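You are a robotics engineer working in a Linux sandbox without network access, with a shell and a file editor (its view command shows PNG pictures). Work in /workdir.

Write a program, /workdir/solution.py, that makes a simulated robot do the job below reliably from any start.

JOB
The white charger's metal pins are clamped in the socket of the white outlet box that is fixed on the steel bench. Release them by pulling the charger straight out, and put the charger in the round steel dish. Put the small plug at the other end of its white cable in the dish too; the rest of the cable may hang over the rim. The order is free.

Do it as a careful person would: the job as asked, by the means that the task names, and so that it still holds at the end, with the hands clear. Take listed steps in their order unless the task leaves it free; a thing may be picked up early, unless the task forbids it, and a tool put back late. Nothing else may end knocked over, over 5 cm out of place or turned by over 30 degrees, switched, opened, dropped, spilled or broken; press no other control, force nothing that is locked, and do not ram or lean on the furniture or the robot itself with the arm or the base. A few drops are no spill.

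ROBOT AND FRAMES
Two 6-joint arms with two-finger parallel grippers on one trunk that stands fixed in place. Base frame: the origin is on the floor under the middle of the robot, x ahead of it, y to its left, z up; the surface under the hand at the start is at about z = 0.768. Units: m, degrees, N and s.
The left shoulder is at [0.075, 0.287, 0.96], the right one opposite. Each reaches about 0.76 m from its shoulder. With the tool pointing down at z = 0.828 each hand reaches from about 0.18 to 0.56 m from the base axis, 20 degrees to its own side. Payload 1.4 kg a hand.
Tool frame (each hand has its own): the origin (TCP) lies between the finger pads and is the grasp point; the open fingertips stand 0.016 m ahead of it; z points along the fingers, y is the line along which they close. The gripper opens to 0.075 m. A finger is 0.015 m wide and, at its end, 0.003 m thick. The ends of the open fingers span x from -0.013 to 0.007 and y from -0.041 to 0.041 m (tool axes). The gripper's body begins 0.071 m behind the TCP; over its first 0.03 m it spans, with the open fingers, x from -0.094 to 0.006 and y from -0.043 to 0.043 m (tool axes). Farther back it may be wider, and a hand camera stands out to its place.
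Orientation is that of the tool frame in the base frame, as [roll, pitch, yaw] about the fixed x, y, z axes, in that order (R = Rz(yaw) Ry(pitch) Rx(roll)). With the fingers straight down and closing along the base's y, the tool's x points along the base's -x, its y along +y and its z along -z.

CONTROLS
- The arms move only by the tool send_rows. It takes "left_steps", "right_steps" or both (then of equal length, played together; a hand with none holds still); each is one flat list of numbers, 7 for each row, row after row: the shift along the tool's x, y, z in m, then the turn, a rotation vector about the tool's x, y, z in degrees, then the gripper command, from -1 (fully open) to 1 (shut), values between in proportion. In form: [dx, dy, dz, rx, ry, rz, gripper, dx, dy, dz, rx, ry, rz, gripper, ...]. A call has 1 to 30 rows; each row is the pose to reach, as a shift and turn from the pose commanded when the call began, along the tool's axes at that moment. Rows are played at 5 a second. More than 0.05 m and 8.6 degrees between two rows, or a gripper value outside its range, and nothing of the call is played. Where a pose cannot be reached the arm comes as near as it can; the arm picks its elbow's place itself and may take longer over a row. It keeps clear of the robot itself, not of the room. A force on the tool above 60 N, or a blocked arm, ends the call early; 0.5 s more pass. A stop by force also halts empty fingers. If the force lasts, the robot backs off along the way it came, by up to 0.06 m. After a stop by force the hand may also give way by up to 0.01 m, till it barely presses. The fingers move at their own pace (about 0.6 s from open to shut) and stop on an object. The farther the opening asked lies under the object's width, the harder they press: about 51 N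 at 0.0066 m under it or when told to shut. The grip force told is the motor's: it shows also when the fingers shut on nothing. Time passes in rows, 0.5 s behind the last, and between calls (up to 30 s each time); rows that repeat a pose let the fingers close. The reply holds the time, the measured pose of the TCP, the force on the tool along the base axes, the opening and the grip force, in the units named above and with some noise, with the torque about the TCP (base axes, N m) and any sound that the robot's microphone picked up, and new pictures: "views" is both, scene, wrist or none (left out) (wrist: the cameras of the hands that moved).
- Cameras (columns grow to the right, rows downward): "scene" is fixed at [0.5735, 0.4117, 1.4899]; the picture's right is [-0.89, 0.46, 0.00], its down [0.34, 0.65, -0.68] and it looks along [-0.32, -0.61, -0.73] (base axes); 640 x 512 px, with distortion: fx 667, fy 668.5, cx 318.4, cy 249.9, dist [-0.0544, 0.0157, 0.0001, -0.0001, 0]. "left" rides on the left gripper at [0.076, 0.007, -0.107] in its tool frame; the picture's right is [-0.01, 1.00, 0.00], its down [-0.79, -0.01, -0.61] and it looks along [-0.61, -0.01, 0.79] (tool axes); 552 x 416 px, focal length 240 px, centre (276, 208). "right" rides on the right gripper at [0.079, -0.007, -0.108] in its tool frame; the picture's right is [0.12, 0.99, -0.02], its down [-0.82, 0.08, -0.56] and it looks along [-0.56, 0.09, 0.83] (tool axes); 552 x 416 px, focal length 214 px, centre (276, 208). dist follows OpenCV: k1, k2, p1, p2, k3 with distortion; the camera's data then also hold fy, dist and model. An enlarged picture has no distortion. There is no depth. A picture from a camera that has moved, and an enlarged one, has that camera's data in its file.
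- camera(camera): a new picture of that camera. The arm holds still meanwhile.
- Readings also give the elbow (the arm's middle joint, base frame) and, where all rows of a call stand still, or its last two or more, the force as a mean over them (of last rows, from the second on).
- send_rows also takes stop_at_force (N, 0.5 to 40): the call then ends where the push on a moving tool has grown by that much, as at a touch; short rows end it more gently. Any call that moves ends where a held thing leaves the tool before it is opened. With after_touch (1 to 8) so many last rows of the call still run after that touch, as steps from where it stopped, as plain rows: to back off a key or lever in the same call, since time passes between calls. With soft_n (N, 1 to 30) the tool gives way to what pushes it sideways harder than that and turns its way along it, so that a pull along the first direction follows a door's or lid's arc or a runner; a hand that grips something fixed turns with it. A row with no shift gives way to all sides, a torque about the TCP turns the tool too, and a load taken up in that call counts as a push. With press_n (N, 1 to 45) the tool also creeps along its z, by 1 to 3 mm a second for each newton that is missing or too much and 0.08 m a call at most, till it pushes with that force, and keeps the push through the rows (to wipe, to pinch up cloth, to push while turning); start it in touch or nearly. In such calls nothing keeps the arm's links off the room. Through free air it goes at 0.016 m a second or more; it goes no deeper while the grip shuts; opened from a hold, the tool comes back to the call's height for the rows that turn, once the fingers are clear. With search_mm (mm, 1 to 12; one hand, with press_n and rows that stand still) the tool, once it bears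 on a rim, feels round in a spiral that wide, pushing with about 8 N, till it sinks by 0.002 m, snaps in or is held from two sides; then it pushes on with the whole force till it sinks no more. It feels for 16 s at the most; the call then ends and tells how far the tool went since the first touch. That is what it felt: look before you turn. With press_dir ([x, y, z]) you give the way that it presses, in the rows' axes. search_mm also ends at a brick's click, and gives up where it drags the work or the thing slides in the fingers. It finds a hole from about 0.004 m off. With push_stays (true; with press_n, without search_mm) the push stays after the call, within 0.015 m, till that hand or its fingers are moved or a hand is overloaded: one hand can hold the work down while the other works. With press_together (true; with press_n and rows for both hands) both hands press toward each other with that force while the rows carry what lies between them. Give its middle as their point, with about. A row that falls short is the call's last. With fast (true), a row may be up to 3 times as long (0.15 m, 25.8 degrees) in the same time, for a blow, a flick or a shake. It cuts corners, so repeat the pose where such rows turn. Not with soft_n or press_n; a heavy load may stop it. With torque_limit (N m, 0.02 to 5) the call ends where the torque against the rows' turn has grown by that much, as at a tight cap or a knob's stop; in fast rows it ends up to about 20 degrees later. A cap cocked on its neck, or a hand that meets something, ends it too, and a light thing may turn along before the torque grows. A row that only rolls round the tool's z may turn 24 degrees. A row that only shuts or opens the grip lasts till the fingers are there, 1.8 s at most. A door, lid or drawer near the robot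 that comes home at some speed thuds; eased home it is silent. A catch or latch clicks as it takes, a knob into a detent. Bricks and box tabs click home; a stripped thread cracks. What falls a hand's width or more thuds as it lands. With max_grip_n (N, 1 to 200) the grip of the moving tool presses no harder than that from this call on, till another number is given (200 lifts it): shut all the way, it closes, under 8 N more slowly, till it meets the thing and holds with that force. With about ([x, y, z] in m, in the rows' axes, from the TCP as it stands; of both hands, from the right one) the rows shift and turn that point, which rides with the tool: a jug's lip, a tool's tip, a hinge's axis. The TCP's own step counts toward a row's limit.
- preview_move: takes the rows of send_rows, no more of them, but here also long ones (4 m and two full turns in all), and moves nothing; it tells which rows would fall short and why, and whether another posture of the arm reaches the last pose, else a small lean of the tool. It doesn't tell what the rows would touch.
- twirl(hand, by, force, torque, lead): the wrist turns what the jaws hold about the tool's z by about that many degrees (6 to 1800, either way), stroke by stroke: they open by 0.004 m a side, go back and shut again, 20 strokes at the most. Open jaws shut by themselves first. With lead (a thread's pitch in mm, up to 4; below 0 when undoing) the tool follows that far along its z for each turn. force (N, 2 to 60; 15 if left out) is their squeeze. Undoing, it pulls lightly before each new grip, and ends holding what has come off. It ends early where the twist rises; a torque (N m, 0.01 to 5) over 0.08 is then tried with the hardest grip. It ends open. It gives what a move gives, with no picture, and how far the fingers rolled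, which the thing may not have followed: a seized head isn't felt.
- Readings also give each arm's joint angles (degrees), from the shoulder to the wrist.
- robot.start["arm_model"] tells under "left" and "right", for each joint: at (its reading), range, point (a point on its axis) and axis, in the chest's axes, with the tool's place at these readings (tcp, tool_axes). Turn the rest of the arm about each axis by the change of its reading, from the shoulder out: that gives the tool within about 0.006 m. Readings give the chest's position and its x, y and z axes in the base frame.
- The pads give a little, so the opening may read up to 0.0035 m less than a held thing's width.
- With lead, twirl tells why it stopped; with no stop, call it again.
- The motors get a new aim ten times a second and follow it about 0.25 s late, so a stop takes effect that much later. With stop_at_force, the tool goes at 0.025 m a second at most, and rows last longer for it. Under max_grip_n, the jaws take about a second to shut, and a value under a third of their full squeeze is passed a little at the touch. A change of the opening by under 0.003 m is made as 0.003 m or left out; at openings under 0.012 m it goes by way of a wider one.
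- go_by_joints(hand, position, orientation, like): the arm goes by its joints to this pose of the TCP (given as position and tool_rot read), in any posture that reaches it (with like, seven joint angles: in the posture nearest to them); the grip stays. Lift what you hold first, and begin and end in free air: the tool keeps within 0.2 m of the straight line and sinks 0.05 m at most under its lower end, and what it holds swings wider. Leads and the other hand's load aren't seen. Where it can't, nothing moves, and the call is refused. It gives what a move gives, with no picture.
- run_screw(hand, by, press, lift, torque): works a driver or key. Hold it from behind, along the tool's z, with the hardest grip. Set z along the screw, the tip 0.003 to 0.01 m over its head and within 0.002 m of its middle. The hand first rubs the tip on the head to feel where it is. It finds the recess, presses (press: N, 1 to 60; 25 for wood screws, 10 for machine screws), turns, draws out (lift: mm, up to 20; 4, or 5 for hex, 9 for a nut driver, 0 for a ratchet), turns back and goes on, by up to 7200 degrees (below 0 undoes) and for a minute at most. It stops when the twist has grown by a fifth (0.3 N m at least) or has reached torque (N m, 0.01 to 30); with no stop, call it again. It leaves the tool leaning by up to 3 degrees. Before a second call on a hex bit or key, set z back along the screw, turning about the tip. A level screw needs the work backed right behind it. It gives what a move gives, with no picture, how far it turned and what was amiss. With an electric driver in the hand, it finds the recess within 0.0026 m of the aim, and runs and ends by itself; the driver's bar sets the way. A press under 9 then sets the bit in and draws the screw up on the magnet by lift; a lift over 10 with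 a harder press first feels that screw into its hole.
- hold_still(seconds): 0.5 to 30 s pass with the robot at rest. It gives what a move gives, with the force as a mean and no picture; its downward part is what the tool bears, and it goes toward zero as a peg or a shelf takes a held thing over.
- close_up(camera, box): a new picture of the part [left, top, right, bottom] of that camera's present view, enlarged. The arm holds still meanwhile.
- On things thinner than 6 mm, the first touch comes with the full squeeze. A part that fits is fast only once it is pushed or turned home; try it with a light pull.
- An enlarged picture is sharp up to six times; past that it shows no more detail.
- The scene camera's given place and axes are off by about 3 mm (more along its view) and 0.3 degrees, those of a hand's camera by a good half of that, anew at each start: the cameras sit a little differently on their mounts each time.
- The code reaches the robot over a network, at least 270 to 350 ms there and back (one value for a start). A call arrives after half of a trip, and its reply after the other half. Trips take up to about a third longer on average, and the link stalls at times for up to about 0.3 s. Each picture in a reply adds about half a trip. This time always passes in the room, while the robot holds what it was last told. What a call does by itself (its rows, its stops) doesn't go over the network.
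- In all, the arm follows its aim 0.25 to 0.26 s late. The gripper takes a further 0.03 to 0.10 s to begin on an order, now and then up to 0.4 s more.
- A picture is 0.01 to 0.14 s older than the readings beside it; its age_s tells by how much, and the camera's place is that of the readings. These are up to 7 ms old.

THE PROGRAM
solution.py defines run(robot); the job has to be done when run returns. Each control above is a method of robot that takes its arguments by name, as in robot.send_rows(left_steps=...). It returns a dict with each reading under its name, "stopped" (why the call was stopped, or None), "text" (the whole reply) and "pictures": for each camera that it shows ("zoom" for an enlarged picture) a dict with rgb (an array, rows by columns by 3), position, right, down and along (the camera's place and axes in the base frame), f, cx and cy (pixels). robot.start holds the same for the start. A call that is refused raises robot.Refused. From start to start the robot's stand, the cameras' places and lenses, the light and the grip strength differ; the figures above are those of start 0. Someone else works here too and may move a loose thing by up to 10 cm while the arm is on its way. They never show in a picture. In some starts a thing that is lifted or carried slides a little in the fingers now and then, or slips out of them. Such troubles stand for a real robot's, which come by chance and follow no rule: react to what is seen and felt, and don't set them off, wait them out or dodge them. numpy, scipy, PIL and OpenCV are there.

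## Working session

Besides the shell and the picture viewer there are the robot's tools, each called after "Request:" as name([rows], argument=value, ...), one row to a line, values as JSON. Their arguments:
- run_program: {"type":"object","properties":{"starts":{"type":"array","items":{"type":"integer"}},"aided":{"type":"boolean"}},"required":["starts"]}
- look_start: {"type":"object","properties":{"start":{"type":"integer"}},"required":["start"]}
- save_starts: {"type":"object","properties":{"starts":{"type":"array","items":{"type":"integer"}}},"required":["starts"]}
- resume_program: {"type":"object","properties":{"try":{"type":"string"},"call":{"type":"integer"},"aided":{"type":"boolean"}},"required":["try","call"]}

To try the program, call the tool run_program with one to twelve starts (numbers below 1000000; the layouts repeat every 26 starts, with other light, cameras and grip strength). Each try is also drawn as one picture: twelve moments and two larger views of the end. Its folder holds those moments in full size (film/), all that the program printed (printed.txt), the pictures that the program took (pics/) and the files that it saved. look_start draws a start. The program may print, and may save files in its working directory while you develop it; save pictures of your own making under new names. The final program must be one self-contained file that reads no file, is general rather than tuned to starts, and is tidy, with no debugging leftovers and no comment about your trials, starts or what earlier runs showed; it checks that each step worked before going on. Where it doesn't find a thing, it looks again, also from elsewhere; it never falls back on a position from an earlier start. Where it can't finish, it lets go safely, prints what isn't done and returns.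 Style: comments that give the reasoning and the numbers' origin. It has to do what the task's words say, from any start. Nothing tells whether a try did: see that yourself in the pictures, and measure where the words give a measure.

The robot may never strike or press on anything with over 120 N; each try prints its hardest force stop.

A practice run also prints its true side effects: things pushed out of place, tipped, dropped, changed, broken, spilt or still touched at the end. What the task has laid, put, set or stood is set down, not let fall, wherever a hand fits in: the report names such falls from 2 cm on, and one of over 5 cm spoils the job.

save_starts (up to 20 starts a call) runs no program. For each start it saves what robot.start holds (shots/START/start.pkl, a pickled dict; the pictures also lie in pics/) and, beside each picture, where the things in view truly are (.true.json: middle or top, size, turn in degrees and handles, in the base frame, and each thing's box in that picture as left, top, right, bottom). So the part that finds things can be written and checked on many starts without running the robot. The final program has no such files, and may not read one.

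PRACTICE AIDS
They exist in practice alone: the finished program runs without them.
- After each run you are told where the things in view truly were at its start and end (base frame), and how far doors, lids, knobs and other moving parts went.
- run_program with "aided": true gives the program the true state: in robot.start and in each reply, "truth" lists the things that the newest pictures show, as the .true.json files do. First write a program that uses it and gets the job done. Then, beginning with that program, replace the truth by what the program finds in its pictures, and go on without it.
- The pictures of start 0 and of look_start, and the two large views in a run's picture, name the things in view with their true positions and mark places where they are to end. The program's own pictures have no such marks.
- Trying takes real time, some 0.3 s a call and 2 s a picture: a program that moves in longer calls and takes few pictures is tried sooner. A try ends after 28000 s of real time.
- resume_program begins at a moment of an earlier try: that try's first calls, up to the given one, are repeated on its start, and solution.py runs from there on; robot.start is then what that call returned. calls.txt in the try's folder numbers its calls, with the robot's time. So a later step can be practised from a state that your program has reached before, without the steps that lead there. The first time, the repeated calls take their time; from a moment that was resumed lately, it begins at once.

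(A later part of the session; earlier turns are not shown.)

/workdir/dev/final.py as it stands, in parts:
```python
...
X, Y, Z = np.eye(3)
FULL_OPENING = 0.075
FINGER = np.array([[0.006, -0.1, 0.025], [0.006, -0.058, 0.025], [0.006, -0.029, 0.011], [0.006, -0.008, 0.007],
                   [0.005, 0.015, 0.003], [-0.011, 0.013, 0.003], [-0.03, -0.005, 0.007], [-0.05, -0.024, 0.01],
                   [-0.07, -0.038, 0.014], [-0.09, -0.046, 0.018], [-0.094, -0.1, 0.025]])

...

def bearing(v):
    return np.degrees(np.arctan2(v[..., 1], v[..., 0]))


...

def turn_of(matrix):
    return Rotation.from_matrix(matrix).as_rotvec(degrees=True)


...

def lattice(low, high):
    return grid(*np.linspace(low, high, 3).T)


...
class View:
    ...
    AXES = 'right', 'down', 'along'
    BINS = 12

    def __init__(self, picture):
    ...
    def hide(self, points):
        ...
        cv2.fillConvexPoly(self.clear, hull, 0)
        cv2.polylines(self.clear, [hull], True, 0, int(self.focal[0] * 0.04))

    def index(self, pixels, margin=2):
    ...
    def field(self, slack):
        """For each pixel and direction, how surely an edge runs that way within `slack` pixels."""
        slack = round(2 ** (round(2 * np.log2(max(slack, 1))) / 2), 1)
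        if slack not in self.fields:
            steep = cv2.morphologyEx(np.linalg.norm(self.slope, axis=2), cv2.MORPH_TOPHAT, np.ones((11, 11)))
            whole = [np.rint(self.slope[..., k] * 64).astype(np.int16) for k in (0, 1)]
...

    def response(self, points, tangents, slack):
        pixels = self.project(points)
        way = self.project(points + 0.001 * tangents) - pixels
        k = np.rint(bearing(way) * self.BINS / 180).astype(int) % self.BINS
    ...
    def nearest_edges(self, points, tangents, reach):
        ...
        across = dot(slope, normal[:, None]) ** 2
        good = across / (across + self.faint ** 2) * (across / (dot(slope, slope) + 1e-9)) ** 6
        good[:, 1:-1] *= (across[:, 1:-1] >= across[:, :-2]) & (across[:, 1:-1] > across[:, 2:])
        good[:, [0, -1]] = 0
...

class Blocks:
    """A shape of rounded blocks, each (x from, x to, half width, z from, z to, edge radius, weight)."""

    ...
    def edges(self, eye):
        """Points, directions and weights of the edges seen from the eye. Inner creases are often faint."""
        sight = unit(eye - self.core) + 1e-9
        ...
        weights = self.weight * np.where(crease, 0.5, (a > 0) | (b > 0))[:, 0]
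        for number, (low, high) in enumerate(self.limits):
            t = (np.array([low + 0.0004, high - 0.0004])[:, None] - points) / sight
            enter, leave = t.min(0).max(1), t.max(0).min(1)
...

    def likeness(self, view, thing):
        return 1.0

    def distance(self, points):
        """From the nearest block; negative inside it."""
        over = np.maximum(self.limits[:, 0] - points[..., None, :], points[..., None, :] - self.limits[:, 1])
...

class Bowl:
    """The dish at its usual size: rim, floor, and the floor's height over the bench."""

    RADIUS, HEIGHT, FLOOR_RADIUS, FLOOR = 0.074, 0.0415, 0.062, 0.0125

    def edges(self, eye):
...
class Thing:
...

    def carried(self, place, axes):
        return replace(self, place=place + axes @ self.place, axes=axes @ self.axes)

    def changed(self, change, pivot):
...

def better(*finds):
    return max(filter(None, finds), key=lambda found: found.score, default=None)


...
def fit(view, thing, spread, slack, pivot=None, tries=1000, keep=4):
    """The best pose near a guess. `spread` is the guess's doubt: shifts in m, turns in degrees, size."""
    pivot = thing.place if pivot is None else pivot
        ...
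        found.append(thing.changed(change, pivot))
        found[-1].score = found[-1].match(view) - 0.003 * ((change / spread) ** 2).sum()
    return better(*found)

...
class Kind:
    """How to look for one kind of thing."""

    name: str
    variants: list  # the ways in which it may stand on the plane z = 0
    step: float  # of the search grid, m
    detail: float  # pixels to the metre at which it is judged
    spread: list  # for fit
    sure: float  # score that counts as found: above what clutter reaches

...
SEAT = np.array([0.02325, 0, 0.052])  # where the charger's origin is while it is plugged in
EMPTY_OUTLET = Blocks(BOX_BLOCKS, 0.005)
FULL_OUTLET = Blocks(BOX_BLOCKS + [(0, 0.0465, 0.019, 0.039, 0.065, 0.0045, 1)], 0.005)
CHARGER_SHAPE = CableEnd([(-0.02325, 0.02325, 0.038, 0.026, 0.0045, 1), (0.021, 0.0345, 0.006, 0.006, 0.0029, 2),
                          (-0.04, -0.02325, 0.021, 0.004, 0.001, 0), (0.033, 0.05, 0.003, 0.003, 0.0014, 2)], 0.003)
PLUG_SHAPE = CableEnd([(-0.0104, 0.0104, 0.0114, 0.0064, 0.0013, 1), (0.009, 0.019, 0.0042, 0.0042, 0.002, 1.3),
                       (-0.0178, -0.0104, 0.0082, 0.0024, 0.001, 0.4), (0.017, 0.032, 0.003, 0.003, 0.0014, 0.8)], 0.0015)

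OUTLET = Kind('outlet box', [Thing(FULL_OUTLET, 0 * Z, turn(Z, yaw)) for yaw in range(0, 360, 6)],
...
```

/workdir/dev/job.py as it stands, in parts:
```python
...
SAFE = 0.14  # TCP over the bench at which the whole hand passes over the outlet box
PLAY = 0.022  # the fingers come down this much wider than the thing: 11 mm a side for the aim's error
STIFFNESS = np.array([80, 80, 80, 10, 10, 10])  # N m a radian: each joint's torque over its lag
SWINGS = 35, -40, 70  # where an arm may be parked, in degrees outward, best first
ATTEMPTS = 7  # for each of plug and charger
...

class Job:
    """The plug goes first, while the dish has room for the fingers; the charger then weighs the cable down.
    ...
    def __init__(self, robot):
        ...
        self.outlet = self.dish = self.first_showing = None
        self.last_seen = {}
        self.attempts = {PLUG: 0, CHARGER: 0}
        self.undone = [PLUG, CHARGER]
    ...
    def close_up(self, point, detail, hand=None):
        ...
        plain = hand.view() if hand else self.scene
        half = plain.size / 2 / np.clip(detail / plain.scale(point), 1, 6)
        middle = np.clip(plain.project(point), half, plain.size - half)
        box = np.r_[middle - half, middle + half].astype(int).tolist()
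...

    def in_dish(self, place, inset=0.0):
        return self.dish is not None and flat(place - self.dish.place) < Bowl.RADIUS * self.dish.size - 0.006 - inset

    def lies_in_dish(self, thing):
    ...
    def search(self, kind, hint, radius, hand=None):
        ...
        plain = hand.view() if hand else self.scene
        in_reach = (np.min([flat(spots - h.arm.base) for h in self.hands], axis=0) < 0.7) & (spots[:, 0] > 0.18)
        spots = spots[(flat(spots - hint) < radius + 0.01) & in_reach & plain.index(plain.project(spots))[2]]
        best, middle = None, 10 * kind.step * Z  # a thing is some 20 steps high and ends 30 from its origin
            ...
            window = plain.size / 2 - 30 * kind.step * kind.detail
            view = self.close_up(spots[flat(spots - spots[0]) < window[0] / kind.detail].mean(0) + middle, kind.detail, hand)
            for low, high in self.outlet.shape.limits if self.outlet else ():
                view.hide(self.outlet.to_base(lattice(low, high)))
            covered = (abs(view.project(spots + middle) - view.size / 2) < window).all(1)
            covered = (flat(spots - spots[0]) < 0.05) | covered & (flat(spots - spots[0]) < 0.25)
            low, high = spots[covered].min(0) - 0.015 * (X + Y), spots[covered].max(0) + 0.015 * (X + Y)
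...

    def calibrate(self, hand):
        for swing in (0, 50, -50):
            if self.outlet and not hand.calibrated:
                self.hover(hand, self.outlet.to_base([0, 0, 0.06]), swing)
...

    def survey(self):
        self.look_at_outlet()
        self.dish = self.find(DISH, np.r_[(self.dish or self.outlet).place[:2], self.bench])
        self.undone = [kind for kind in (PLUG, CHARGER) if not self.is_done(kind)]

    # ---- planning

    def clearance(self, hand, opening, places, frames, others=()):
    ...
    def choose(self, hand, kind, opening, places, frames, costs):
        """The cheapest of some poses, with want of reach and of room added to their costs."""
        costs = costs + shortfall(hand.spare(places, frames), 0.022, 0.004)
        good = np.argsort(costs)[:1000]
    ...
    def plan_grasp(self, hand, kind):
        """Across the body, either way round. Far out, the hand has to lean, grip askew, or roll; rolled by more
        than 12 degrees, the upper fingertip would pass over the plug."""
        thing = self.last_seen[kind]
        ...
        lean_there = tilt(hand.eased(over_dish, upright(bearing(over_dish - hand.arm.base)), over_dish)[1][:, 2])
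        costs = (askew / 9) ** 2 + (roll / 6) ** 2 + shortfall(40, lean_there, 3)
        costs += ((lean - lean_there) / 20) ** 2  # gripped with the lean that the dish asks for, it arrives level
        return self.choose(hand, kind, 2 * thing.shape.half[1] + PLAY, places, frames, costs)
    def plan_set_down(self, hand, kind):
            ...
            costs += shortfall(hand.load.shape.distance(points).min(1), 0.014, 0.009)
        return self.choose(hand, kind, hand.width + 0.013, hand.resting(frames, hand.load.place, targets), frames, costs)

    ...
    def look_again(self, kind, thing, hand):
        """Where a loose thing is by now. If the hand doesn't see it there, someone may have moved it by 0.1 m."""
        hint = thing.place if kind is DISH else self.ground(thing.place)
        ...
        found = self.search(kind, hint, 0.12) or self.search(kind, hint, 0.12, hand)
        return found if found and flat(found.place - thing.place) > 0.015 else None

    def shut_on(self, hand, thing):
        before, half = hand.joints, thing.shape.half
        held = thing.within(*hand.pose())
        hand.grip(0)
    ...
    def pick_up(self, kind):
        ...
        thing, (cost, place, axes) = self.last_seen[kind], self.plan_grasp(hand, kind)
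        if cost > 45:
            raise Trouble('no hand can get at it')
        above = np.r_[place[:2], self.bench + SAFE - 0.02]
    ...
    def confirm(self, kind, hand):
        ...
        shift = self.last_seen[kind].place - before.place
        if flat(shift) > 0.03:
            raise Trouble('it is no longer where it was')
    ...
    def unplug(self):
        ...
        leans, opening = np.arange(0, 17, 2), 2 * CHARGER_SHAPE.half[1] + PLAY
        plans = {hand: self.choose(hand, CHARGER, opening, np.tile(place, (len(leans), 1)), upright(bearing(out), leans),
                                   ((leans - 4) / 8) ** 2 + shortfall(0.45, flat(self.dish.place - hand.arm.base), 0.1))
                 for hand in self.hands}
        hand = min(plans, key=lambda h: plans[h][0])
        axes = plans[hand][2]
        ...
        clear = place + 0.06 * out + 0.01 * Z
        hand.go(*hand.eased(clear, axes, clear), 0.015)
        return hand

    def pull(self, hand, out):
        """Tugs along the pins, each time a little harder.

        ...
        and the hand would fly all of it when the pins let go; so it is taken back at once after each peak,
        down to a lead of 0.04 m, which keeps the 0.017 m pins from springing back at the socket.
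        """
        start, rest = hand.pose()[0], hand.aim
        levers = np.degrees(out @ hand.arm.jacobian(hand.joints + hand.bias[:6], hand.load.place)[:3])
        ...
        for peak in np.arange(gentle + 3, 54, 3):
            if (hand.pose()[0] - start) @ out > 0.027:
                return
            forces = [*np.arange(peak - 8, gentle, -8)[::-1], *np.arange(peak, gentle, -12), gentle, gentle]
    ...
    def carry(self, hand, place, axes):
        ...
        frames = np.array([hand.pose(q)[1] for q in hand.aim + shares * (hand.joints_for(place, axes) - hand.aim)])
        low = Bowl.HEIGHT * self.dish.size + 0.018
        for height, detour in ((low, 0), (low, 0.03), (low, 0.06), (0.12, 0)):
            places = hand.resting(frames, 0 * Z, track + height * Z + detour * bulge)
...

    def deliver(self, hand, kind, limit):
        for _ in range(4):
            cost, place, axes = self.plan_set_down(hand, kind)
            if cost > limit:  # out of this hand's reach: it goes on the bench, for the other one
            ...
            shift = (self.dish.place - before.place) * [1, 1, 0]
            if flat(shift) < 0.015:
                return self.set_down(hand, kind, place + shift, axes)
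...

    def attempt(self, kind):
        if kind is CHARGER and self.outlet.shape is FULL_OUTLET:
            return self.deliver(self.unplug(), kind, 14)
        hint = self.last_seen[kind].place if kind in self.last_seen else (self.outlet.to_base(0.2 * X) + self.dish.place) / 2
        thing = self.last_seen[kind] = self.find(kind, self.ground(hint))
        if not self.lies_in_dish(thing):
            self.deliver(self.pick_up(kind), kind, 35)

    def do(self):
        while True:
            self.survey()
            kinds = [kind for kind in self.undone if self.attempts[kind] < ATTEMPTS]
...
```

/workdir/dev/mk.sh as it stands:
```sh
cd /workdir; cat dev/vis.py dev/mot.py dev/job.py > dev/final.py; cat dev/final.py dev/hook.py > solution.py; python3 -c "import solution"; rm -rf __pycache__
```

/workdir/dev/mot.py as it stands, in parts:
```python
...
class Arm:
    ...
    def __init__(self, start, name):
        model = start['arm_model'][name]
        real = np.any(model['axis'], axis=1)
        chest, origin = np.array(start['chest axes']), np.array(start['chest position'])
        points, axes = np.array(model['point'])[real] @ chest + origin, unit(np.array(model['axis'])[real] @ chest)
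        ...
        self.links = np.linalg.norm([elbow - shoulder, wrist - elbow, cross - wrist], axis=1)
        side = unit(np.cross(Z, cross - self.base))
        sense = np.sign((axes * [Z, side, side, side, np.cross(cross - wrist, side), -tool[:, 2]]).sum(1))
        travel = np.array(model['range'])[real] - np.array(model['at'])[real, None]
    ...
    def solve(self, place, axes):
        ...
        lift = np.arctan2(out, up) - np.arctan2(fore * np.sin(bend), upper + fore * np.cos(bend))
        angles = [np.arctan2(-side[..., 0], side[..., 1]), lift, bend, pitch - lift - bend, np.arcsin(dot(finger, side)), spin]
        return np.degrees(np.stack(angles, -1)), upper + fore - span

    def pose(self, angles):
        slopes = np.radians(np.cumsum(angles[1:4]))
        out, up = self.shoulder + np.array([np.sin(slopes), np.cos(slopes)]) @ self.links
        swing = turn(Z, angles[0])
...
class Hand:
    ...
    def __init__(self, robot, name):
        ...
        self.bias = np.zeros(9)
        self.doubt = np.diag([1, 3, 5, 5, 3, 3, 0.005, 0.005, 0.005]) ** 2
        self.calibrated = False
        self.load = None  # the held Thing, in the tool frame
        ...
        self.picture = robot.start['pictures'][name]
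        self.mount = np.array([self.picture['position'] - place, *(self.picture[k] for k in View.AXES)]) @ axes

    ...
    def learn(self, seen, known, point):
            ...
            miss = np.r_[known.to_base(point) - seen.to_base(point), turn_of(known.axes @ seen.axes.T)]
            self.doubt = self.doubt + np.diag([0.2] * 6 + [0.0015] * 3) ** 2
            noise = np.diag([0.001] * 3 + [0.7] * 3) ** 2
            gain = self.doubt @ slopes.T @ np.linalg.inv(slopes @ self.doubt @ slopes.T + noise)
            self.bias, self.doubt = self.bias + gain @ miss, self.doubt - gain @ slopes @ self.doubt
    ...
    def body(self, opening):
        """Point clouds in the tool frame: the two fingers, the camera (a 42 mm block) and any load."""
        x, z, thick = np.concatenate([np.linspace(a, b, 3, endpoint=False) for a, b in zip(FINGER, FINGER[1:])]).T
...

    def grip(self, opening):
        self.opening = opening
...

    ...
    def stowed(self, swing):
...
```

```bash
cd /workdir && PYTHONPATH=dev python3 -B - <<'E'
from ed import F
with F('dev/vis.py') as f:
    f.s='''"""Pulls the charger out of the outlet box, and puts it and the plug of its cable in the steel dish.

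Things are found by matching the outlines of simple models to the edges in enlarged pictures. The scene
camera lays out the bench. The hands are read some degrees off, so each first corrects itself by a look at
the fixed outlet box, and looks again just before it grips or sets down. Heights are settled by touch.
After each step, or any trouble, the bench is surveyed anew, and what is not in the dish is fetched.

Units are m, degrees and N. Axes are the columns of 3 x 3 arrays, in the base frame unless told otherwise.
"""

'''+f.s
    f.rep("FULL_OPENING = 0.075\n","""FULL_OPENING = 0.075
# A finger's outline as (x, z, thickness) in the tool frame: tip and root as told, the taper as the cameras
# show it. Its back is straight; toward -x it spreads into a wing.
""")
    f.rep("def bearing(v):\n",'def bearing(v):\n    """The direction of vectors as seen from above."""\n')
    f.rep("def turn_of(matrix):\n",'def turn_of(matrix):\n    """The rotation vector, in degrees."""\n')
    f.rep("def lattice(low, high):\n",'def lattice(low, high):\n    """3 x 3 x 3 points that fill a box."""\n')
    f.rep("    BINS = 12\n","    BINS = 12  # directions of edges, 15 degrees apart\n")
    f.rep("        cv2.polylines(self.clear, [hull], True, 0, int(self.focal[0] * 0.04))\n",
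          "        cv2.polylines(self.clear, [hull], True, 0, int(self.focal[0] * 0.04))  # a margin of about a degree\n")
    f.rep("/ 2), 1)\n        if slack not in self.fields:\n","/ 2), 1)  # in half octaves, so that few are needed\n        if slack not in self.fields:\n            # The top hat drops the broad slopes of glare and shadow. Well above the grain, all edges count alike.\n")
    f.rep("    def response(self, points, tangents, slack):\n",'    def response(self, points, tangents, slack):\n        """For bits of outline: how surely an edge runs along each, and whether it is in sight."""\n')
    f.rep("(dot(slope, slope) + 1e-9)) ** 6\n","(dot(slope, slope) + 1e-9)) ** 6  # half at 20 degrees\n")
    f.rep('''        for number, (low, high) in enumerate(self.limits):
            t =''','''        for number, (low, high) in enumerate(self.limits):  # drop the points that another block hides
            t =''')
    f.rep('"""Points, directions and weights of the edges seen from the eye. Inner creases are often faint."""',
          '"""Points, directions, weights and part numbers of the edges seen from the eye. Creases are often faint."""')
    f.rep('''    def likeness(self, view, thing):
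        return 1.0

    def distance(self, points):
        """From the nearest''','''    def distance(self, points):
        """From the nearest''')
    f.rep('''    def likeness(self, view, thing):
        return 1.0

''','')
    f.rep("class Blocks:\n",'''class Shape:
    """A model in its own frame. Each tells its `edges` as seen from an eye, and the `distance` of points."""

    def likeness(self, view, thing):
        """How well the picture within the outline suits the thing, from 0 to 1."""
        return 1.0


class Blocks(Shape):
''')
    f.rep("class Bowl:\n","class Bowl(Shape):\n")
    f.rep('"""The dish at its usual size: rim, floor, and the floor\'s height over the bench."""','"""The dish at size 1, about the middle of its foot. It shows as two rings: the rim and the floor\'s edge."""')
    f.rep("RADIUS, HEIGHT, FLOOR_RADIUS, FLOOR = 0.074, 0.0415, 0.062, 0.0125\n","RADIUS, HEIGHT, FLOOR_RADIUS, FLOOR = 0.074, 0.0415, 0.062, 0.0125  # as measured in enlarged pictures\n")
    f.rep("    def carried(self, place, axes):\n",'    def carried(self, place, axes):\n        """The reverse of `within`."""\n')
    f.rep("def better(*finds):\n",'def better(*finds):\n    """The find with the best score. Any of them may be None."""\n')
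    f.rep('''"""The best pose near a guess. `spread` is the guess's doubt: shifts in m, turns in degrees, size."""''',
          '''"""The best pose near a guess. `spread` is the guess's doubt: three shifts, three turns about the pivot, size.

    Poses drawn from that doubt are scored with `slack` m of tolerance, and the best few are snapped.
    """''')
    f.rep("0.003 * ((change / spread) ** 2).sum()\n","0.003 * ((change / spread) ** 2).sum()  # ties go to the nearer\n")
    f.rep('''    """How to look for one kind of thing."""
''','''    """How to look for one kind of thing.

    A score is roughly the share of the outline that shows as clean edge: about half for the thing itself,
    as white has little contrast on steel, and up to a quarter for clutter.
    """
''')
    f.rep("# score that counts as found: above what clutter reaches","# the score that counts as found")
    f.rep("""                       (-0.0178, -0.0104, 0.0082, 0.0024, 0.001, 0.4), (0.017, 0.032, 0.003, 0.003, 0.0014, 0.8)], 0.0015)""",
          """                       (-0.0178, -0.0104, 0.0082, 0.0024, 0.001, 0.4),
                       (0.017, 0.032, 0.003, 0.003, 0.0014, 0.8)], spacing=0.0015)""")
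    f.rep("0.0013, 1), (0.009,","0.0013, 1),\n                       (0.009,")
    f.rep("0.0045, 1), (0.021,","0.0045, 1),\n                          (0.021,")
    f.rep("0.001, 0), (0.033, 0.05, 0.003, 0.003, 0.0014, 2)], 0.003)","0.001, 0),\n                          (0.033, 0.05, 0.003, 0.003, 0.0014, 2)], spacing=0.003)")
    f.rep("Blocks(BOX_BLOCKS, 0.005)","Blocks(BOX_BLOCKS, spacing=0.005)")
    f.rep("0.0045, 1)], 0.005)","0.0045, 1)], spacing=0.005)  # with the charger")
with F('dev/mot.py') as f:
    f.rep("real = np.any(model['axis'], axis=1)\n","real = np.any(model['axis'], axis=1)  # one of the seven readings is no joint\n")
    f.rep("        side = unit(np.cross(Z, cross - self.base))\n        sense","        # The told ranges, turned into the sense and zero that these angles have.\n        side = unit(np.cross(Z, cross - self.base))\n        sense")
    f.rep("""        angles = [np.arctan2(-side[..., 0], side[..., 1]), lift, bend, pitch - lift - bend, np.arcsin(dot(finger, side)), spin]
""","""        swing = np.arctan2(-side[..., 0], side[..., 1])
        angles = [swing, lift, bend, pitch - lift - bend, np.arcsin(dot(finger, side)), spin]
""")
    f.rep("    def pose(self, angles):\n",'    def pose(self, angles):\n        """The place and axes of the tool at these angles."""\n')
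    f.rep("0.005, 0.005, 0.005]) ** 2\n","0.005, 0.005, 0.005]) ** 2  # the told error, most where joints sag\n")
    f.rep("        self.mount = np.array(","        # The camera in the tool frame: its place, and its three axes.\n        self.mount = np.array(")
    f.rep("[0.0015] * 3) ** 2\n","[0.0015] * 3) ** 2  # it drifts with posture and load\n")
    f.rep("[0.7] * 3) ** 2\n","[0.7] * 3) ** 2  # of the sighting: a pixel or two\n")
    f.rep('"""Point clouds in the tool frame: the two fingers, the camera (a 42 mm block) and any load."""','"""Point clouds in the tool frame: a block round the camera, the two fingers, and any load."""')
    f.rep("    def grip(self, opening):\n        self.opening = opening\n        self.play([self.aim] * 4)\n","    def grip(self, opening):\n        self.opening = opening\n        self.play([self.aim] * 4)  # 0.8 s, as the fingers take up to 0.6 s\n")
    f.rep("as high as the hands start, and swung","some 0.23 m over the bench, and swung")
    f.rep("""        \"\"\"Sinks till something carries the hand, which should be with the TCP at about that height.

        The force reading is too rough for this, but the soft arm just stops: 15 mm of aim beyond a touch
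        press with some 4 N. Friction can hold it up as long, so a stop that comes early gets 30 mm.
""","""        \"\"\"Sinks till something carries the hand, and returns how far the TCP then is over the expected height.

        The force reading is too rough for this, but the soft arm just stops: 15 mm of aim beyond a touch
        press with some 4 N. Friction can hold it up as long, so a stop that comes early gets 30 mm.
        5 mm stay on a load; 10 mm stay on open fingers, to keep their tips down while they shut.
""")
    f.rep("< 0.0013 * steps:\n","< 0.0013 * steps:  # a quarter of the aim's way\n")
with F('dev/job.py') as f:
    f.rep("STIFFNESS = ","MOVED = 0.015  # two looks at a thing at rest differ by less, given the cameras' told errors\nSTIFFNESS = ")
    f.rep("for the aim's error\n","for the aim's error\nRELEASE = 0.013  # and they open by this much to let go, which leaves them room in the dish\n")
    f.s=f.s.replace("hand.width + 0.013","hand.width + RELEASE")
    f.rep("thing.place) > 0.015 else None","thing.place) > MOVED else None")
    f.rep("if flat(shift) > 0.03:","if flat(shift) > 2 * MOVED:")
    f.rep("if flat(shift) < 0.015:","if flat(shift) < MOVED:")
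    f.rep("        self.last_seen = {}\n","        self.last_seen = {}  # a Thing for each of PLUG and CHARGER\n")
    f.rep("        half = plain.size / 2 / np.clip(detail / plain.scale(point), 1, 6)\n","        half = plain.size / 2 / np.clip(detail / plain.scale(point), 1, 6)  # sharp up to six times\n")
    f.rep("    def in_dish(self, place, inset=0.0):\n",'    def in_dish(self, place, inset=0.0):\n        """Whether a place is, from above, within the middle of the dish\'s sloping wall."""\n')
    f.rep("        in_reach = (np.min([flat(spots - h.arm.base) for h in self.hands], axis=0) < 0.7) & (spots[:, 0] > 0.18)\n",
          "        nearest = np.min([flat(spots - h.arm.base) for h in self.hands], axis=0)\n        in_reach = (nearest < 0.7) & (spots[:, 0] > 0.18)  # the told reach, at the bench's height\n")
    f.rep("            view = self.close_up(spots[flat(spots - spots[0]) < window[0] / kind.detail].mean(0) + middle, kind.detail, hand)\n",
          "            apart = flat(spots - spots[0])\n            view = self.close_up(spots[apart < window[0] / kind.detail].mean(0) + middle, kind.detail, hand)\n")
    f.rep("(flat(spots - spots[0]) < 0.05) | covered & (flat(spots - spots[0]) < 0.25)","(apart < 0.05) | covered & (apart < 0.25)")
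    f.rep("if self.outlet else ():\n","if self.outlet else ():  # its white edges would mislead\n")
    f.rep("    def calibrate(self, hand):\n",'    def calibrate(self, hand):\n        """Before its first work, a hand looks at the outlet box, from up to three sides."""\n')
    f.rep("    def survey(self):\n",'    def survey(self):\n        """Finds out what is left to do."""\n')
    f.rep("    # ---- planning\n","    # ---- planning. Each term of a cost is 1 at a deviation that does no harm yet, and grows with its square.\n")
    f.rep('''"""The cheapest of some poses, with want of reach and of room added to their costs."""''',
          '''"""The cheapest of some poses, with want of reach and of room added to their costs.
        A pose at the very end of the reach costs 30, and one that touches something 16."""''')
    f.rep('''"""Across the body, either way round. Far out, the hand has to lean, grip askew, or roll; rolled by more
        than 12 degrees, the upper fingertip would pass over the plug."""''',
          '''"""Across the body, either way round. Far out, the hand has to lean, grip askew, or roll.

        The fingers square a body that lies askew. But a roll lifts one fingertip, by 12 degrees nearly over
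        the plug, and the more so the wider the fingers stand when they meet it: askew and roll go ill together.
        """''')
    f.rep("costs = (askew / 9) ** 2 + (roll / 6) ** 2 + shortfall(40, lean_there, 3)\n","costs = (askew / 12) ** 2 + (roll * (1 + abs(askew) / 40) / 5) ** 2\n        costs += shortfall(40, lean_there, 3)  # this hand also has to reach the dish\n")
    f.rep('''"""Where a loose thing is by now. If the hand doesn't see it there, someone may have moved it by 0.1 m."""''',
          '''"""A loose thing as the hand sees it, or where someone has moved it, up to 0.1 m off. None for no news."""''')
    f.rep("    def shut_on(self, hand, thing):\n",'    def shut_on(self, hand, thing):\n        """Grips, checks by the opening that the body is between the fingers, and notes how it is held."""\n')
    f.rep("        if cost > 45:\n","        if cost > 45:  # both at the end of the reach and touching\n")
    f.rep("""        plans = {hand: self.choose(hand, CHARGER, opening, np.tile(place, (len(leans), 1)), upright(bearing(out), leans),
                                   ((leans - 4) / 8) ** 2 + shortfall(0.45, flat(self.dish.place - hand.arm.base), 0.1))
                 for hand in self.hands}
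""","""        places, frames, plans = np.tile(place, (len(leans), 1)), upright(bearing(out), leans), {}
        for hand in self.hands:  # better the hand that also reaches the dish with ease
            costs = ((leans - 4) / 8) ** 2 + shortfall(0.45, flat(self.dish.place - hand.arm.base), 0.1)
            plans[hand] = self.choose(hand, CHARGER, opening, places, frames, costs)
""")
    f.rep("""        hand.go(*hand.eased(clear, axes, clear), 0.015)
""","""        hand.go(*hand.eased(clear, axes, clear), 0.015)
        if (hand.pose()[0] - place) @ out < 0.035:  # so far the fingers might merely have slid
            self.outlet.shape = FULL_OUTLET
            raise Trouble('it is still held back')
""")
    f.rep("""from springing back at the socket.
""","""from springing back at the socket.
        The peaks go up to the told 20 N with ample friction on top, and stay under the robot's stop at 60 N.
""")
    f.rep("@ out > 0.027:\n","@ out > 0.027:  # the pins' length, and 10 mm for the give of pads and arm\n")
    f.rep("        low = Bowl.HEIGHT * self.dish.size + 0.018\n","        low = Bowl.HEIGHT * self.dish.size + 0.018  # the arm may sag by a centimetre\n")
    f.rep("    def deliver(self, hand, kind, limit):\n",'    def deliver(self, hand, kind, limit):\n        """Sets the load in the dish, after a look that the dish is still there, if that costs under the limit."""\n')
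    f.rep("""    def attempt(self, kind):
        if kind is CHARGER and self.outlet.shape is FULL_OUTLET:
            return self.deliver(self.unplug(), kind, 14)
        hint = self.last_seen[kind].place if kind in self.last_seen else (self.outlet.to_base(0.2 * X) + self.dish.place) / 2
""","""    def attempt(self, kind):
        \"\"\"The socket dictates the grip on the charger, so an awkward set-down is better left to a second grip.
        What is picked off the bench is already held in the best way there is.\"\"\"
        if kind is CHARGER and self.outlet.shape is FULL_OUTLET:
            self.deliver(self.unplug(), kind, limit=14)
            return
        before = self.last_seen.get(kind)
        hint = before.place if before else (self.outlet.to_base(0.2 * X) + self.dish.place) / 2  # where the cable leads
""")
    f.rep("self.pick_up(kind), kind, 35)","self.pick_up(kind), kind, limit=35)")
    f.rep("    def do(self):\n",'    def do(self):\n        """Goes on till a survey finds nothing left to do, or the attempts are used up."""\n')
E
sh dev/mk.sh; awk 'length>120{print FNR": "length": "$0}' dev/final.py; wc -l dev/final.py; python3 -m pyflakes dev/final.py 2>&1 | head
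```

```text
665: 121:             if len(heights) > steps and heights[-1 - steps] - heights[-1] < 0.0013 * steps:  # a quarter of the aim's way
761: 121:         """Swings each arm out of the scene camera's line of sight to the spot; with rank 1, to its second best place."""
908: 123:         return self.choose(hand, kind, hand.width + RELEASE, hand.resting(frames, hand.load.place, targets), frames, costs)
1125 dev/final.py
python3.13: No module named pyflakes
```

```bash
cd /workdir && PYTHONPATH=dev python3 -B - <<'E'
from ed import F
with F('dev/mot.py') as f:
    f.rep("  # a quarter of the aim's way","  # a quarter of the way")
with F('dev/job.py') as f:
    f.rep("to the spot; with rank 1, to its second best place.","to the spot. Rank 1 is the second best way.")
    f.rep("        return self.choose(hand, kind, hand.width + RELEASE, hand.resting(frames, hand.load.place, targets), frames, costs)\n",
          "        places = hand.resting(frames, hand.load.place, targets)\n        return self.choose(hand, kind, hand.width + RELEASE, places, frames, costs)\n")
    f.rep("class Job:",'def excess(value, limit, scale):\n    """The same for a value that rises above a limit."""\n    return shortfall(-value, -limit, scale)\n\n\nclass Job:')
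    f.rep("shortfall(40, lean_there, 3)","excess(lean_there, 40, 3)")
    f.rep("shortfall(0.45, flat(self.dish.place - hand.arm.base), 0.1)","excess(flat(self.dish.place - hand.arm.base), 0.45, 0.1)")
E
sh dev/mk.sh
```

```text
(no output)
```

Request:
run_program(starts=[2008,2012,2015,2016,2017,2018,2020,2023,2024,2005,2013,2019], aided=true)

```text
start 2008: the program ran to its end; ended at 543 s after 219 calls; force stops 2, the hardest at 68 N; side effects: none; picture: runs/023_start2008/film.png
truly, at the start (base frame, m): white charger middle [0.451, 0.439, 0.828], turned 128.0 degrees; steel parts dish middle [0.559, 0.263, 0.798], turned 128.0 degrees; charging plug middle [0.623, 0.433, 0.779], turned -178.0 degrees; spray button middle [0.563, -0.169, 0.9], slid to -0.0 (shut 0.0, open 0.005); screen cleaner bottle middle [0.563, -0.169, 0.831], turned 139.0 degrees
truly, at the end (base frame, m): white charger middle [0.451, 0.439, 0.828], turned 128.0 degrees; steel parts dish middle [0.558, 0.262, 0.798], turned 128.0 degrees; charging plug middle [0.581, 0.236, 0.796], turned 175.0 degrees; white charging lead middle [0.591, 0.464, 0.792]; spray button middle [0.563, -0.169, 0.9], slid to -0.0 (shut 0.0, open 0.005); screen cleaner bottle middle [0.563, -0.169, 0.831], turned 139.0 degrees
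truly, parts that move: spray button slides from 0 (shut) to 5 (open) mm: -0 at the start, -0 to -0 on the way, -0 at the end
85 With the charger: a pose was out of reach.
125 With the charger: stopped in row 2 (left hand): the force on the tool passed its limit at 68 N (the readings are from after the stop); the commanded pose is now the measured one.
137 With the charger: a pose was out of reach.
149 With the charger: a pose was out of reach.
161 With the charger: a pose was out of reach.
201 With the charger: stopped in row 2 (left hand): the force on the tool passed its limit at 67 N (the readings are from after the stop); the commanded pose is now the measured one.
213 With the charger: a pose was out of reach.
218 Not done: the charger was not seen to lie in the dish.
cpu 254
219 END charger r 207 dz 30 tilt 90; ng plug r 35 dz -2 tilt 90;

start 2012: the program ran to its end; ended at 209 s after 108 calls; force stops 0; side effects: none; picture: runs/023_start2012/film.png
truly, at the start (base frame, m): white charger middle [0.476, 0.419, 0.822], turned 97.0 degrees; steel parts dish middle [0.476, 0.212, 0.793], turned 97.0 degrees; charging plug middle [0.541, 0.294, 0.774], turned -111.0 degrees; screen cleaner bottle middle [0.238, -0.173, 0.825], turned 48.0 degrees; magnifying glass middle [0.591, -0.109, 0.78], turned -153.0 degrees; microfibre cloth middle [0.65, -0.482, 0.773], its own corners [[0.833, -0.631, 0.774], [0.799, -0.309, 0.775], [0.477, -0.338, 0.773], [0.512, -0.659, 0.776]], 100% lying open; blue phone back cover middle [0.716, -0.175, 0.774], turned 136.0 degrees; broken orange pick middle [0.653, -0.001, 0.771], turned 63.0 degrees; white charging lead middle [0.592, 0.444, 0.776]
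truly, at the end (base frame, m): white charger middle [0.459, 0.208, 0.798], turned 159.0 degrees; steel parts dish middle [0.476, 0.212, 0.793], turned 97.0 degrees; charging plug middle [0.509, 0.196, 0.791], turned -148.0 degrees; screen cleaner bottle middle [0.238, -0.173, 0.825], turned 48.0 degrees; white charging lead middle [0.553, 0.345, 0.786]
cpu 66
108 END charger r 17 dz 5 tilt 90; ng plug r 37 dz -2 tilt 78;

start 2015: the program ran to its end; ended at 185 s after 95 calls; force stops 0; side effects: none; picture: runs/023_start2015/film.png
truly, at the start (base frame, m): white charger middle [0.549, 0.3, 0.828], turned 92.0 degrees; steel parts dish middle [0.531, 0.094, 0.797], turned 92.0 degrees; charging plug middle [0.647, 0.162, 0.779], turned 175.0 degrees; spray button middle [0.272, -0.233, 0.899], slid to -0.0 (shut 0.0, open 0.005); screen cleaner bottle middle [0.272, -0.233, 0.831], turned 85.0 degrees; magnifying glass middle [0.596, -0.188, 0.785], turned -127.0 degrees; blue phone back cover middle [0.744, -0.316, 0.779], turned 117.0 degrees; broken orange pick middle [0.738, -0.183, 0.776], turned 2.0 degrees; microfibre cloth middle [0.645, -0.612, 0.778], its own corners [[0.815, -0.776, 0.779], [0.808, -0.453, 0.78], [0.485, -0.454, 0.779], [0.492, -0.777, 0.781]], 100% lying open; new phone battery middle [0.774, -0.156, 0.777], turned 63.0 degrees; blue opening pick middle [0.741, -0.071, 0.776], turned 91.0 degrees
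truly, at the end (base frame, m): white charger middle [0.547, 0.083, 0.803], turned 159.0 degrees; steel parts dish middle [0.531, 0.094, 0.797], turned 92.0 degrees; charging plug middle [0.499, 0.095, 0.798], turned 143.0 degrees; spray button middle [0.272, -0.233, 0.899], slid to -0.0 (shut 0.0, open 0.005); screen cleaner bottle middle [0.272, -0.233, 0.831], turned 85.0 degrees
truly, parts that move: spray button slides from 0 (shut) to 5 (open) mm: -0 at the start, -0 to -0 on the way, -0 at the end
cpu 45
95 END charger r 19 dz 6 tilt 89; ng plug r 32 dz 1 tilt 68;

start 2016: the program ran to its end; ended at 247 s after 127 calls; force stops 0; side effects: none; picture: runs/023_start2016/film.png
truly, at the start (base frame, m): white charger middle [0.41, -0.114, 0.827], turned -140.0 degrees; steel parts dish middle [0.581, 0.001, 0.796], turned -140.0 degrees; charging plug middle [0.441, 0.075, 0.779], turned -3.0 degrees; white charging lead middle [0.317, 0.007, 0.781]; black pry stick middle [0.41, 0.26, 0.778], turned -153.0 degrees; small dust brush middle [0.499, 0.13, 0.779], turned 86.0 degrees; blue opening pick middle [0.495, 0.247, 0.776], turned -122.0 degrees; green phone middle [0.427, 0.435, 0.782], turned 128.0 degrees
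truly, at the end (base frame, m): white charger middle [0.574, -0.013, 0.805], turned -121.0 degrees; steel parts dish middle [0.581, 0.001, 0.796], turned -140.0 degrees; charging plug middle [0.61, 0.018, 0.793], turned -10.0 degrees; green phone middle [0.427, 0.435, 0.782], turned 128.0 degrees; table mat middle [0.376, 0.544, 0.776], turned -140.0 degrees; black pry stick middle [0.41, 0.26, 0.778], turned -153.0 degrees; white sim card middle [0.547, 0.367, 0.776], turned -74.0 degrees; blue opening pick middle [0.495, 0.247, 0.776], turned -122.0 degrees; yellow sim card middle [0.577, 0.372, 0.776], turned -155.0 degrees; black glasses middle [0.562, 0.624, 0.796], turned -96.0 degrees; new phone battery middle [0.612, 0.352, 0.778], turned -104.0 degrees; black glasses left arm middle [0.566, 0.619, 0.784], turned to -0.0 degrees (shut 0.0, open 84.0); small dust brush middle [0.499, 0.13, 0.779], turned 86.0 degrees; red glasses middle [0.527, 0.69, 0.796], turned -109.0 degrees; black glasses right arm middle [0.568, 0.628, 0.782], turned to -0.0 degrees (shut 0.0, open 84.0)
truly, parts that move: black glasses left arm turns from 0 (shut) to 84 (open) degrees: -0 at the start, -0 to -0 on the way, -0 at the end; black glasses right arm turns from 0 (shut) to 84 (open) degrees: -0 at the start, -0 to -0 on the way, -0 at the end
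cpu 50
127 END charger r 16 dz 9 tilt 89; ng plug r 34 dz -3 tilt 90;

start 2017: the program ran to its end; ended at 259 s after 126 calls; force stops 0; side effects: none; picture: runs/023_start2017/film.png
truly, at the start (base frame, m): white charger middle [0.468, -0.038, 0.812], turned -130.0 degrees; steel parts dish middle [0.618, 0.103, 0.78], turned -130.0 degrees; charging plug middle [0.459, 0.162, 0.764], turned -62.0 degrees; white charging lead middle [0.35, 0.069, 0.766]; small dust brush middle [0.526, 0.266, 0.764], turned 88.0 degrees; black pry stick middle [0.481, 0.365, 0.763], turned -131.0 degrees; blue opening pick middle [0.561, 0.334, 0.761], turned -73.0 degrees; green phone middle [0.392, 0.505, 0.767], turned 138.0 degrees; yellow sim card middle [0.551, 0.374, 0.761], turned 171.0 degrees
truly, at the end (base frame, m): white charger middle [0.614, 0.118, 0.787], turned -83.0 degrees; steel parts dish middle [0.618, 0.103, 0.78], turned -130.0 degrees; charging plug middle [0.638, 0.081, 0.778], turned -97.0 degrees; green phone middle [0.392, 0.505, 0.767], turned 138.0 degrees; precision screwdriver middle [0.159, 0.588, 0.767], turned 1.0 degrees; table mat middle [0.324, 0.604, 0.761], turned -130.0 degrees; rear frame middle [0.228, 0.639, 0.769], turned -133.0 degrees; opened phone middle [0.228, 0.639, 0.766], turned -133.0 degrees; black pry stick middle [0.481, 0.365, 0.763], turned -131.0 degrees; yellow sim card middle [0.551, 0.374, 0.761], turned 171.0 degrees; small dust brush middle [0.526, 0.266, 0.764], turned 88.0 degrees; blue opening pick middle [0.561, 0.334, 0.761], turned -73.0 degrees; new phone battery middle [0.588, 0.512, 0.762], turned -134.0 degrees; white sim card middle [0.614, 0.42, 0.761], turned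 -154.0 degrees; black glasses middle [0.494, 0.714, 0.781], turned -86.0 degrees
truly, parts that move: spray button slides from 0 (shut) to 5 (open) mm: -0 at the start, -0 to -0 on the way, -0 at the end
cpu 54
126 END charger r 16 dz 7 tilt 89; ng plug r 30 dz -2 tilt 83;

start 2018: the program ran to its end; ended at 251 s after 127 calls; force stops 0; side effects: none; picture: runs/023_start2018/film.png
truly, at the start (base frame, m): 
truly, at the end (base frame, m): 
cpu 55
127 END charger r 234 dz -9 tilt 90; ng plug r 27 dz -2 tilt 82;

start 2020: the program ran to its end; ended at 254 s after 128 calls; force stops 0; side effects: none; picture: runs/023_start2020/film.png
truly, at the start (base frame, m): white charger middle [0.412, -0.021, 0.824], turned -130.0 degrees; steel parts dish middle [0.561, 0.122, 0.792], turned -130.0 degrees; charging plug middle [0.438, 0.169, 0.775], turned -28.0 degrees; white charging lead middle [0.313, 0.09, 0.778]; small dust brush middle [0.418, 0.249, 0.776], turned 25.0 degrees; black pry stick middle [0.399, 0.334, 0.775], turned -131.0 degrees; blue opening pick middle [0.515, 0.339, 0.772], turned -57.0 degrees; yellow sim card middle [0.497, 0.428, 0.772], turned 166.0 degrees; green phone middle [0.333, 0.522, 0.779], turned 138.0 degrees
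truly, at the end (base frame, m): white charger middle [0.554, 0.134, 0.799], turned -62.0 degrees; steel parts dish middle [0.562, 0.123, 0.792], turned -130.0 degrees; charging plug middle [0.591, 0.122, 0.791], turned -47.0 degrees; green phone middle [0.333, 0.522, 0.779], turned 138.0 degrees; black pry stick middle [0.399, 0.334, 0.775], turned -131.0 degrees; table mat middle [0.264, 0.62, 0.773], turned -130.0 degrees; small dust brush middle [0.418, 0.249, 0.776], turned 25.0 degrees; yellow sim card middle [0.497, 0.428, 0.772], turned 166.0 degrees; white sim card middle [0.496, 0.527, 0.772], turned -69.0 degrees; blue opening pick middle [0.515, 0.339, 0.772], turned -57.0 degrees; new phone battery middle [0.565, 0.478, 0.773], turned -173.0 degrees; black glasses middle [0.433, 0.732, 0.793], turned -86.0 degrees; black glasses left arm middle [0.438, 0.728, 0.78], turned to -0.0 degrees (shut 0.0, open 84.0); white charging lead middle [0.423, 0.109, 0.787]; black glasses right arm middle [0.439, 0.737, 0.778], turned to -0.0 degrees (shut 0.0, open 84.0)
truly, parts that move: black glasses left arm turns from 0 (shut) to 84 (open) degrees: -0 at the start, -0 to -0 on the way, -0 at the end; black glasses right arm turns from 0 (shut) to 84 (open) degrees: -0 at the start, -0 to -0 on the way, -0 at the end
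cpu 50
128 END charger r 14 dz 7 tilt 87; ng plug r 29 dz -1 tilt 87;

start 2023: the program ran to its end; ended at 242 s after 123 calls; force stops 0; side effects: none; picture: runs/023_start2023/film.png
truly, at the start (base frame, m): white charger middle [0.41, -0.076, 0.826], turned -141.0 degrees; steel parts dish middle [0.584, 0.036, 0.794], turned -141.0 degrees; charging plug middle [0.465, 0.056, 0.777], turned -88.0 degrees; white charging lead middle [0.318, 0.046, 0.779]; black pry stick middle [0.423, 0.249, 0.777], turned -153.0 degrees; small dust brush middle [0.49, 0.191, 0.778], turned 22.0 degrees
truly, at the end (base frame, m): 
cpu 50
123 END charger r 207 dz 32 tilt 90; ng plug r 121 dz -17 tilt 90;

start 2024: the program ran to its end; ended at 182 s after 92 calls; force stops 0; side effects: none; picture: runs/023_start2024/film.png
truly, at the start (base frame, m): white charger middle [0.417, -0.132, 0.813], turned -141.0 degrees; steel parts dish middle [0.591, -0.022, 0.781], turned -141.0 degrees; charging plug middle [0.431, -0.051, 0.765], turned -1.0 degrees; white charging lead middle [0.367, -0.025, 0.767]; black pry stick middle [0.457, 0.199, 0.764], turned -124.0 degrees; small dust brush middle [0.496, 0.134, 0.765], turned 61.0 degrees; green phone middle [0.447, 0.416, 0.768], turned 127.0 degrees; yellow sim card middle [0.584, 0.287, 0.762], turned 175.0 degrees; blue opening pick middle [0.612, 0.233, 0.762], turned -131.0 degrees
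truly, at the end (base frame, m): white charger middle [0.596, -0.045, 0.79], turned -134.0 degrees; steel parts dish middle [0.591, -0.022, 0.781], turned -141.0 degrees; charging plug middle [0.608, 0.009, 0.777], turned -1.0 degrees; precision screwdriver middle [0.234, 0.542, 0.767], turned -10.0 degrees; rear frame middle [0.311, 0.579, 0.77], turned -144.0 degrees; opened phone middle [0.311, 0.579, 0.767], turned -144.0 degrees; table mat middle [0.399, 0.526, 0.762], turned -141.0 degrees; green phone middle [0.447, 0.416, 0.768], turned 127.0 degrees; black pry stick middle [0.457, 0.199, 0.764], turned -124.0 degrees; white sim card middle [0.584, 0.352, 0.762], turned -151.0 degrees; yellow sim card middle [0.584, 0.287, 0.762], turned 175.0 degrees
truly, parts that move: screwdriver swivel cap turns from 0 (shut) to 360 (open) degrees: 0 at the start, 0 to 0 on the way, 0 at the end
cpu 38
92 END charger r 24 dz 9 tilt 84; ng plug r 35 dz -4 tilt 90;

start 2005: the program ran to its end; ended at 170 s after 90 calls; force stops 0; side effects: none; picture: runs/023_start2005/film.png
truly, at the start (base frame, m): white charger middle [0.391, -0.016, 0.812], turned 133.0 degrees; steel parts dish middle [0.514, -0.181, 0.781], turned 133.0 degrees; charging plug middle [0.494, -0.028, 0.764], turned -179.0 degrees; white charging lead middle [0.511, 0.076, 0.767]
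truly, at the end (base frame, m): white charger middle [0.521, -0.189, 0.787], turned -158.0 degrees; steel parts dish middle [0.514, -0.181, 0.781], turned 133.0 degrees; charging plug middle [0.482, -0.205, 0.78], turned 171.0 degrees
cpu 36
90 END charger r 11 dz 6 tilt 90; ng plug r 40 dz -1 tilt 81;

start 2013: the program ran to its end; ended at 167 s after 82 calls; force stops 0; side effects: none; picture: runs/023_start2013/film.png
truly, at the start (base frame, m): white charger middle [0.317, -0.057, 0.819], turned 131.0 degrees; steel parts dish middle [0.433, -0.228, 0.786], turned 131.0 degrees; charging plug middle [0.411, -0.066, 0.77], turned 170.0 degrees; white charging lead middle [0.449, 0.024, 0.773]; small dust brush middle [0.642, -0.175, 0.771], turned -64.0 degrees
truly, at the end (base frame, m): white charger middle [0.429, -0.236, 0.794], turned 178.0 degrees; steel parts dish middle [0.433, -0.228, 0.786], turned 131.0 degrees; charging plug middle [0.469, -0.236, 0.784], turned -178.0 degrees; screen cleaner bottle middle [0.45, -0.651, 0.822], turned -170.0 degrees
cpu 38
82 END charger r 9 dz 8 tilt 87; ng plug r 37 dz -2 tilt 90;

start 2019: the program ran to its end; ended at 172 s after 87 calls; force stops 0; side effects: none; picture: runs/023_start2019/film.png
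truly, at the start (base frame, m): white charger middle [0.373, -0.049, 0.82], turned 129.0 degrees; steel parts dish middle [0.482, -0.224, 0.789], turned 129.0 degrees; charging plug middle [0.498, -0.121, 0.771], turned -172.0 degrees; white charging lead middle [0.517, 0.022, 0.774]; small dust brush middle [0.63, -0.096, 0.772], turned -89.0 degrees
truly, at the end (base frame, m): white charger middle [0.464, -0.226, 0.796], turned 159.0 degrees; steel parts dish middle [0.482, -0.224, 0.789], turned 129.0 degrees; charging plug middle [0.504, -0.245, 0.788], turned -177.0 degrees; screen cleaner bottle middle [0.599, -0.615, 0.823], turned 91.0 degrees
truly, parts that move: spray button slides from 0 (shut) to 5 (open) mm: -0 at the start, -0 to -0 on the way, -0 at the end
cpu 44
87 END charger r 18 dz 7 tilt 87; ng plug r 30 dz -1 tilt 90;
```

```bash
cd /workdir && grep -h "pull tugs" runs/023*/trace.txt | awk '{printf $4" "}'; echo; grep "sight\|shut\|outlet " runs/023_start2008/trace.txt | cut -c1-170 | head -14; cat > dev/pulls.py <<'E'
import pickle,numpy as np,sys,glob
np.set_printoptions(precision=1,suppress=True,linewidth=200)
L=pickle.load(open(glob.glob('runs/'+sys.argv[1].replace('s','_start'))[0]+'/log.pkl','rb'))
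p0=None
for i in range(int(sys.argv[2]),int(sys.argv[3])):
    n,k,r=L[i]
    if n!='send_rows': print(i,n); continue
    h='left' if 'left_steps' in k else 'right'; R=np.reshape(k[h+'_steps'],(-1,7)); j=np.linalg.norm(R[:,:3],axis=1).argmax()
    p=np.array(r[h+'_position']); p0=p if p0 is None else p0
    print(i,len(R),round(r['time']-L[i-1][2]['time'],1),R[j,:3]*1000,R[j,3:6],'|',(p-p0)*1000,np.delete(r[h+'_joint angles'],2),r[h+'_contact_force'],r[h+'_grip_width'],r.get('heard') or '',*[l[60:170] for l in r['text'].split('\n') if 'reach' in l])
E
python3 dev/pulls.py 023s2008 72 88;  python3 dev/pulls.py 023s2008 120 127
```

```text
5 5 5 7 8 8 6 6 9 7 6 
4-4 search outlet box 0.6 scene 0.36 err [-181.2 -435.3  -14.4] yaw 179 tilt 90
1 outlet 0.28 full
39 sight left 0.31 [ 0.   2.6 -2.9  1.8 -1.1  0.2] [ 2.  -3.4  1.5] miss [3.6 5.8 2.7] [-1.  -1.9 -0.2] box err [-190.  -441.6  -21.9] yaw 178 tilt 90
55 shut left 0.0107 hd/roll/lean [-88.1  11.8  -5.9]
73 outlet 0.28 full
86 outlet 0.28 empty
126 outlet 0.28 full
138 outlet 0.28 full
150 outlet 0.28 full
162 outlet 0.28 empty
202 outlet 0.28 full
214 outlet 0.28 full
72 13 3.5 [ -18.1   22.6 -119.4] [ 0.  0. -0.] | [0. 0. 0.] [  9.8  48.1  56.3  66.1  81.5 -90.1] [0.5, -0.7, -1.6] 0.0233 
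73 6 2.0 [-11.2  13.5 -73.7] [-5.9  0.2  0.9] | [ 1.3  0.2 77.4] [  9.8  41.7  51.1  71.3  81.5 -90.1] [-1.1, 0.3, -2.9] 0.0233 
74 26 6.2 [ 117.2 -342.7 -141.7] [  -4.    24.6 -134.3] | [-330.6  199.8  102.7] [-36.   -3.6 104.4  77.4  90.9  -1.5] [2.2, 0.2, 1.3] 0.0233 
75 close_up
76 close_up
77 close_up
120 close_up
121 close_up
122 close_upTraceback (most recent call last):
  File "/workdir/dev/pulls.py", line 10, in <module>
    print(i,len(R),round(r['time']-L[i-1][2]['time'],1),R[j,:3]*1000,R[j,3:6],'|',(p-p0)*1000,np.delete(r[h+'_joint angles'],2),r[h+'_contact_force'],r[h+'_grip_width'],r.get('heard') or '',*[l[60:170] for l in r['text'].split('\n') if 'reach' in l])
                                   ~~~~~~~~~^^^^^^^^
KeyError: 'time'
Traceback (most recent call last):
  File "/workdir/dev/pulls.py", line 10, in <module>
    print(i,len(R),round(r['time']-L[i-1][2]['time'],1),R[j,:3]*1000,R[j,3:6],'|',(p-p0)*1000,np.delete(r[h+'_joint angles'],2),r[h+'_contact_force'],r[h+'_grip_width'],r.get('heard') or '',*[l[60:170] for l in r['text'].split('\n') if 'reach' in l])
                                   ~~~~~~~~~^^^^^^^^
KeyError: 'time'
```

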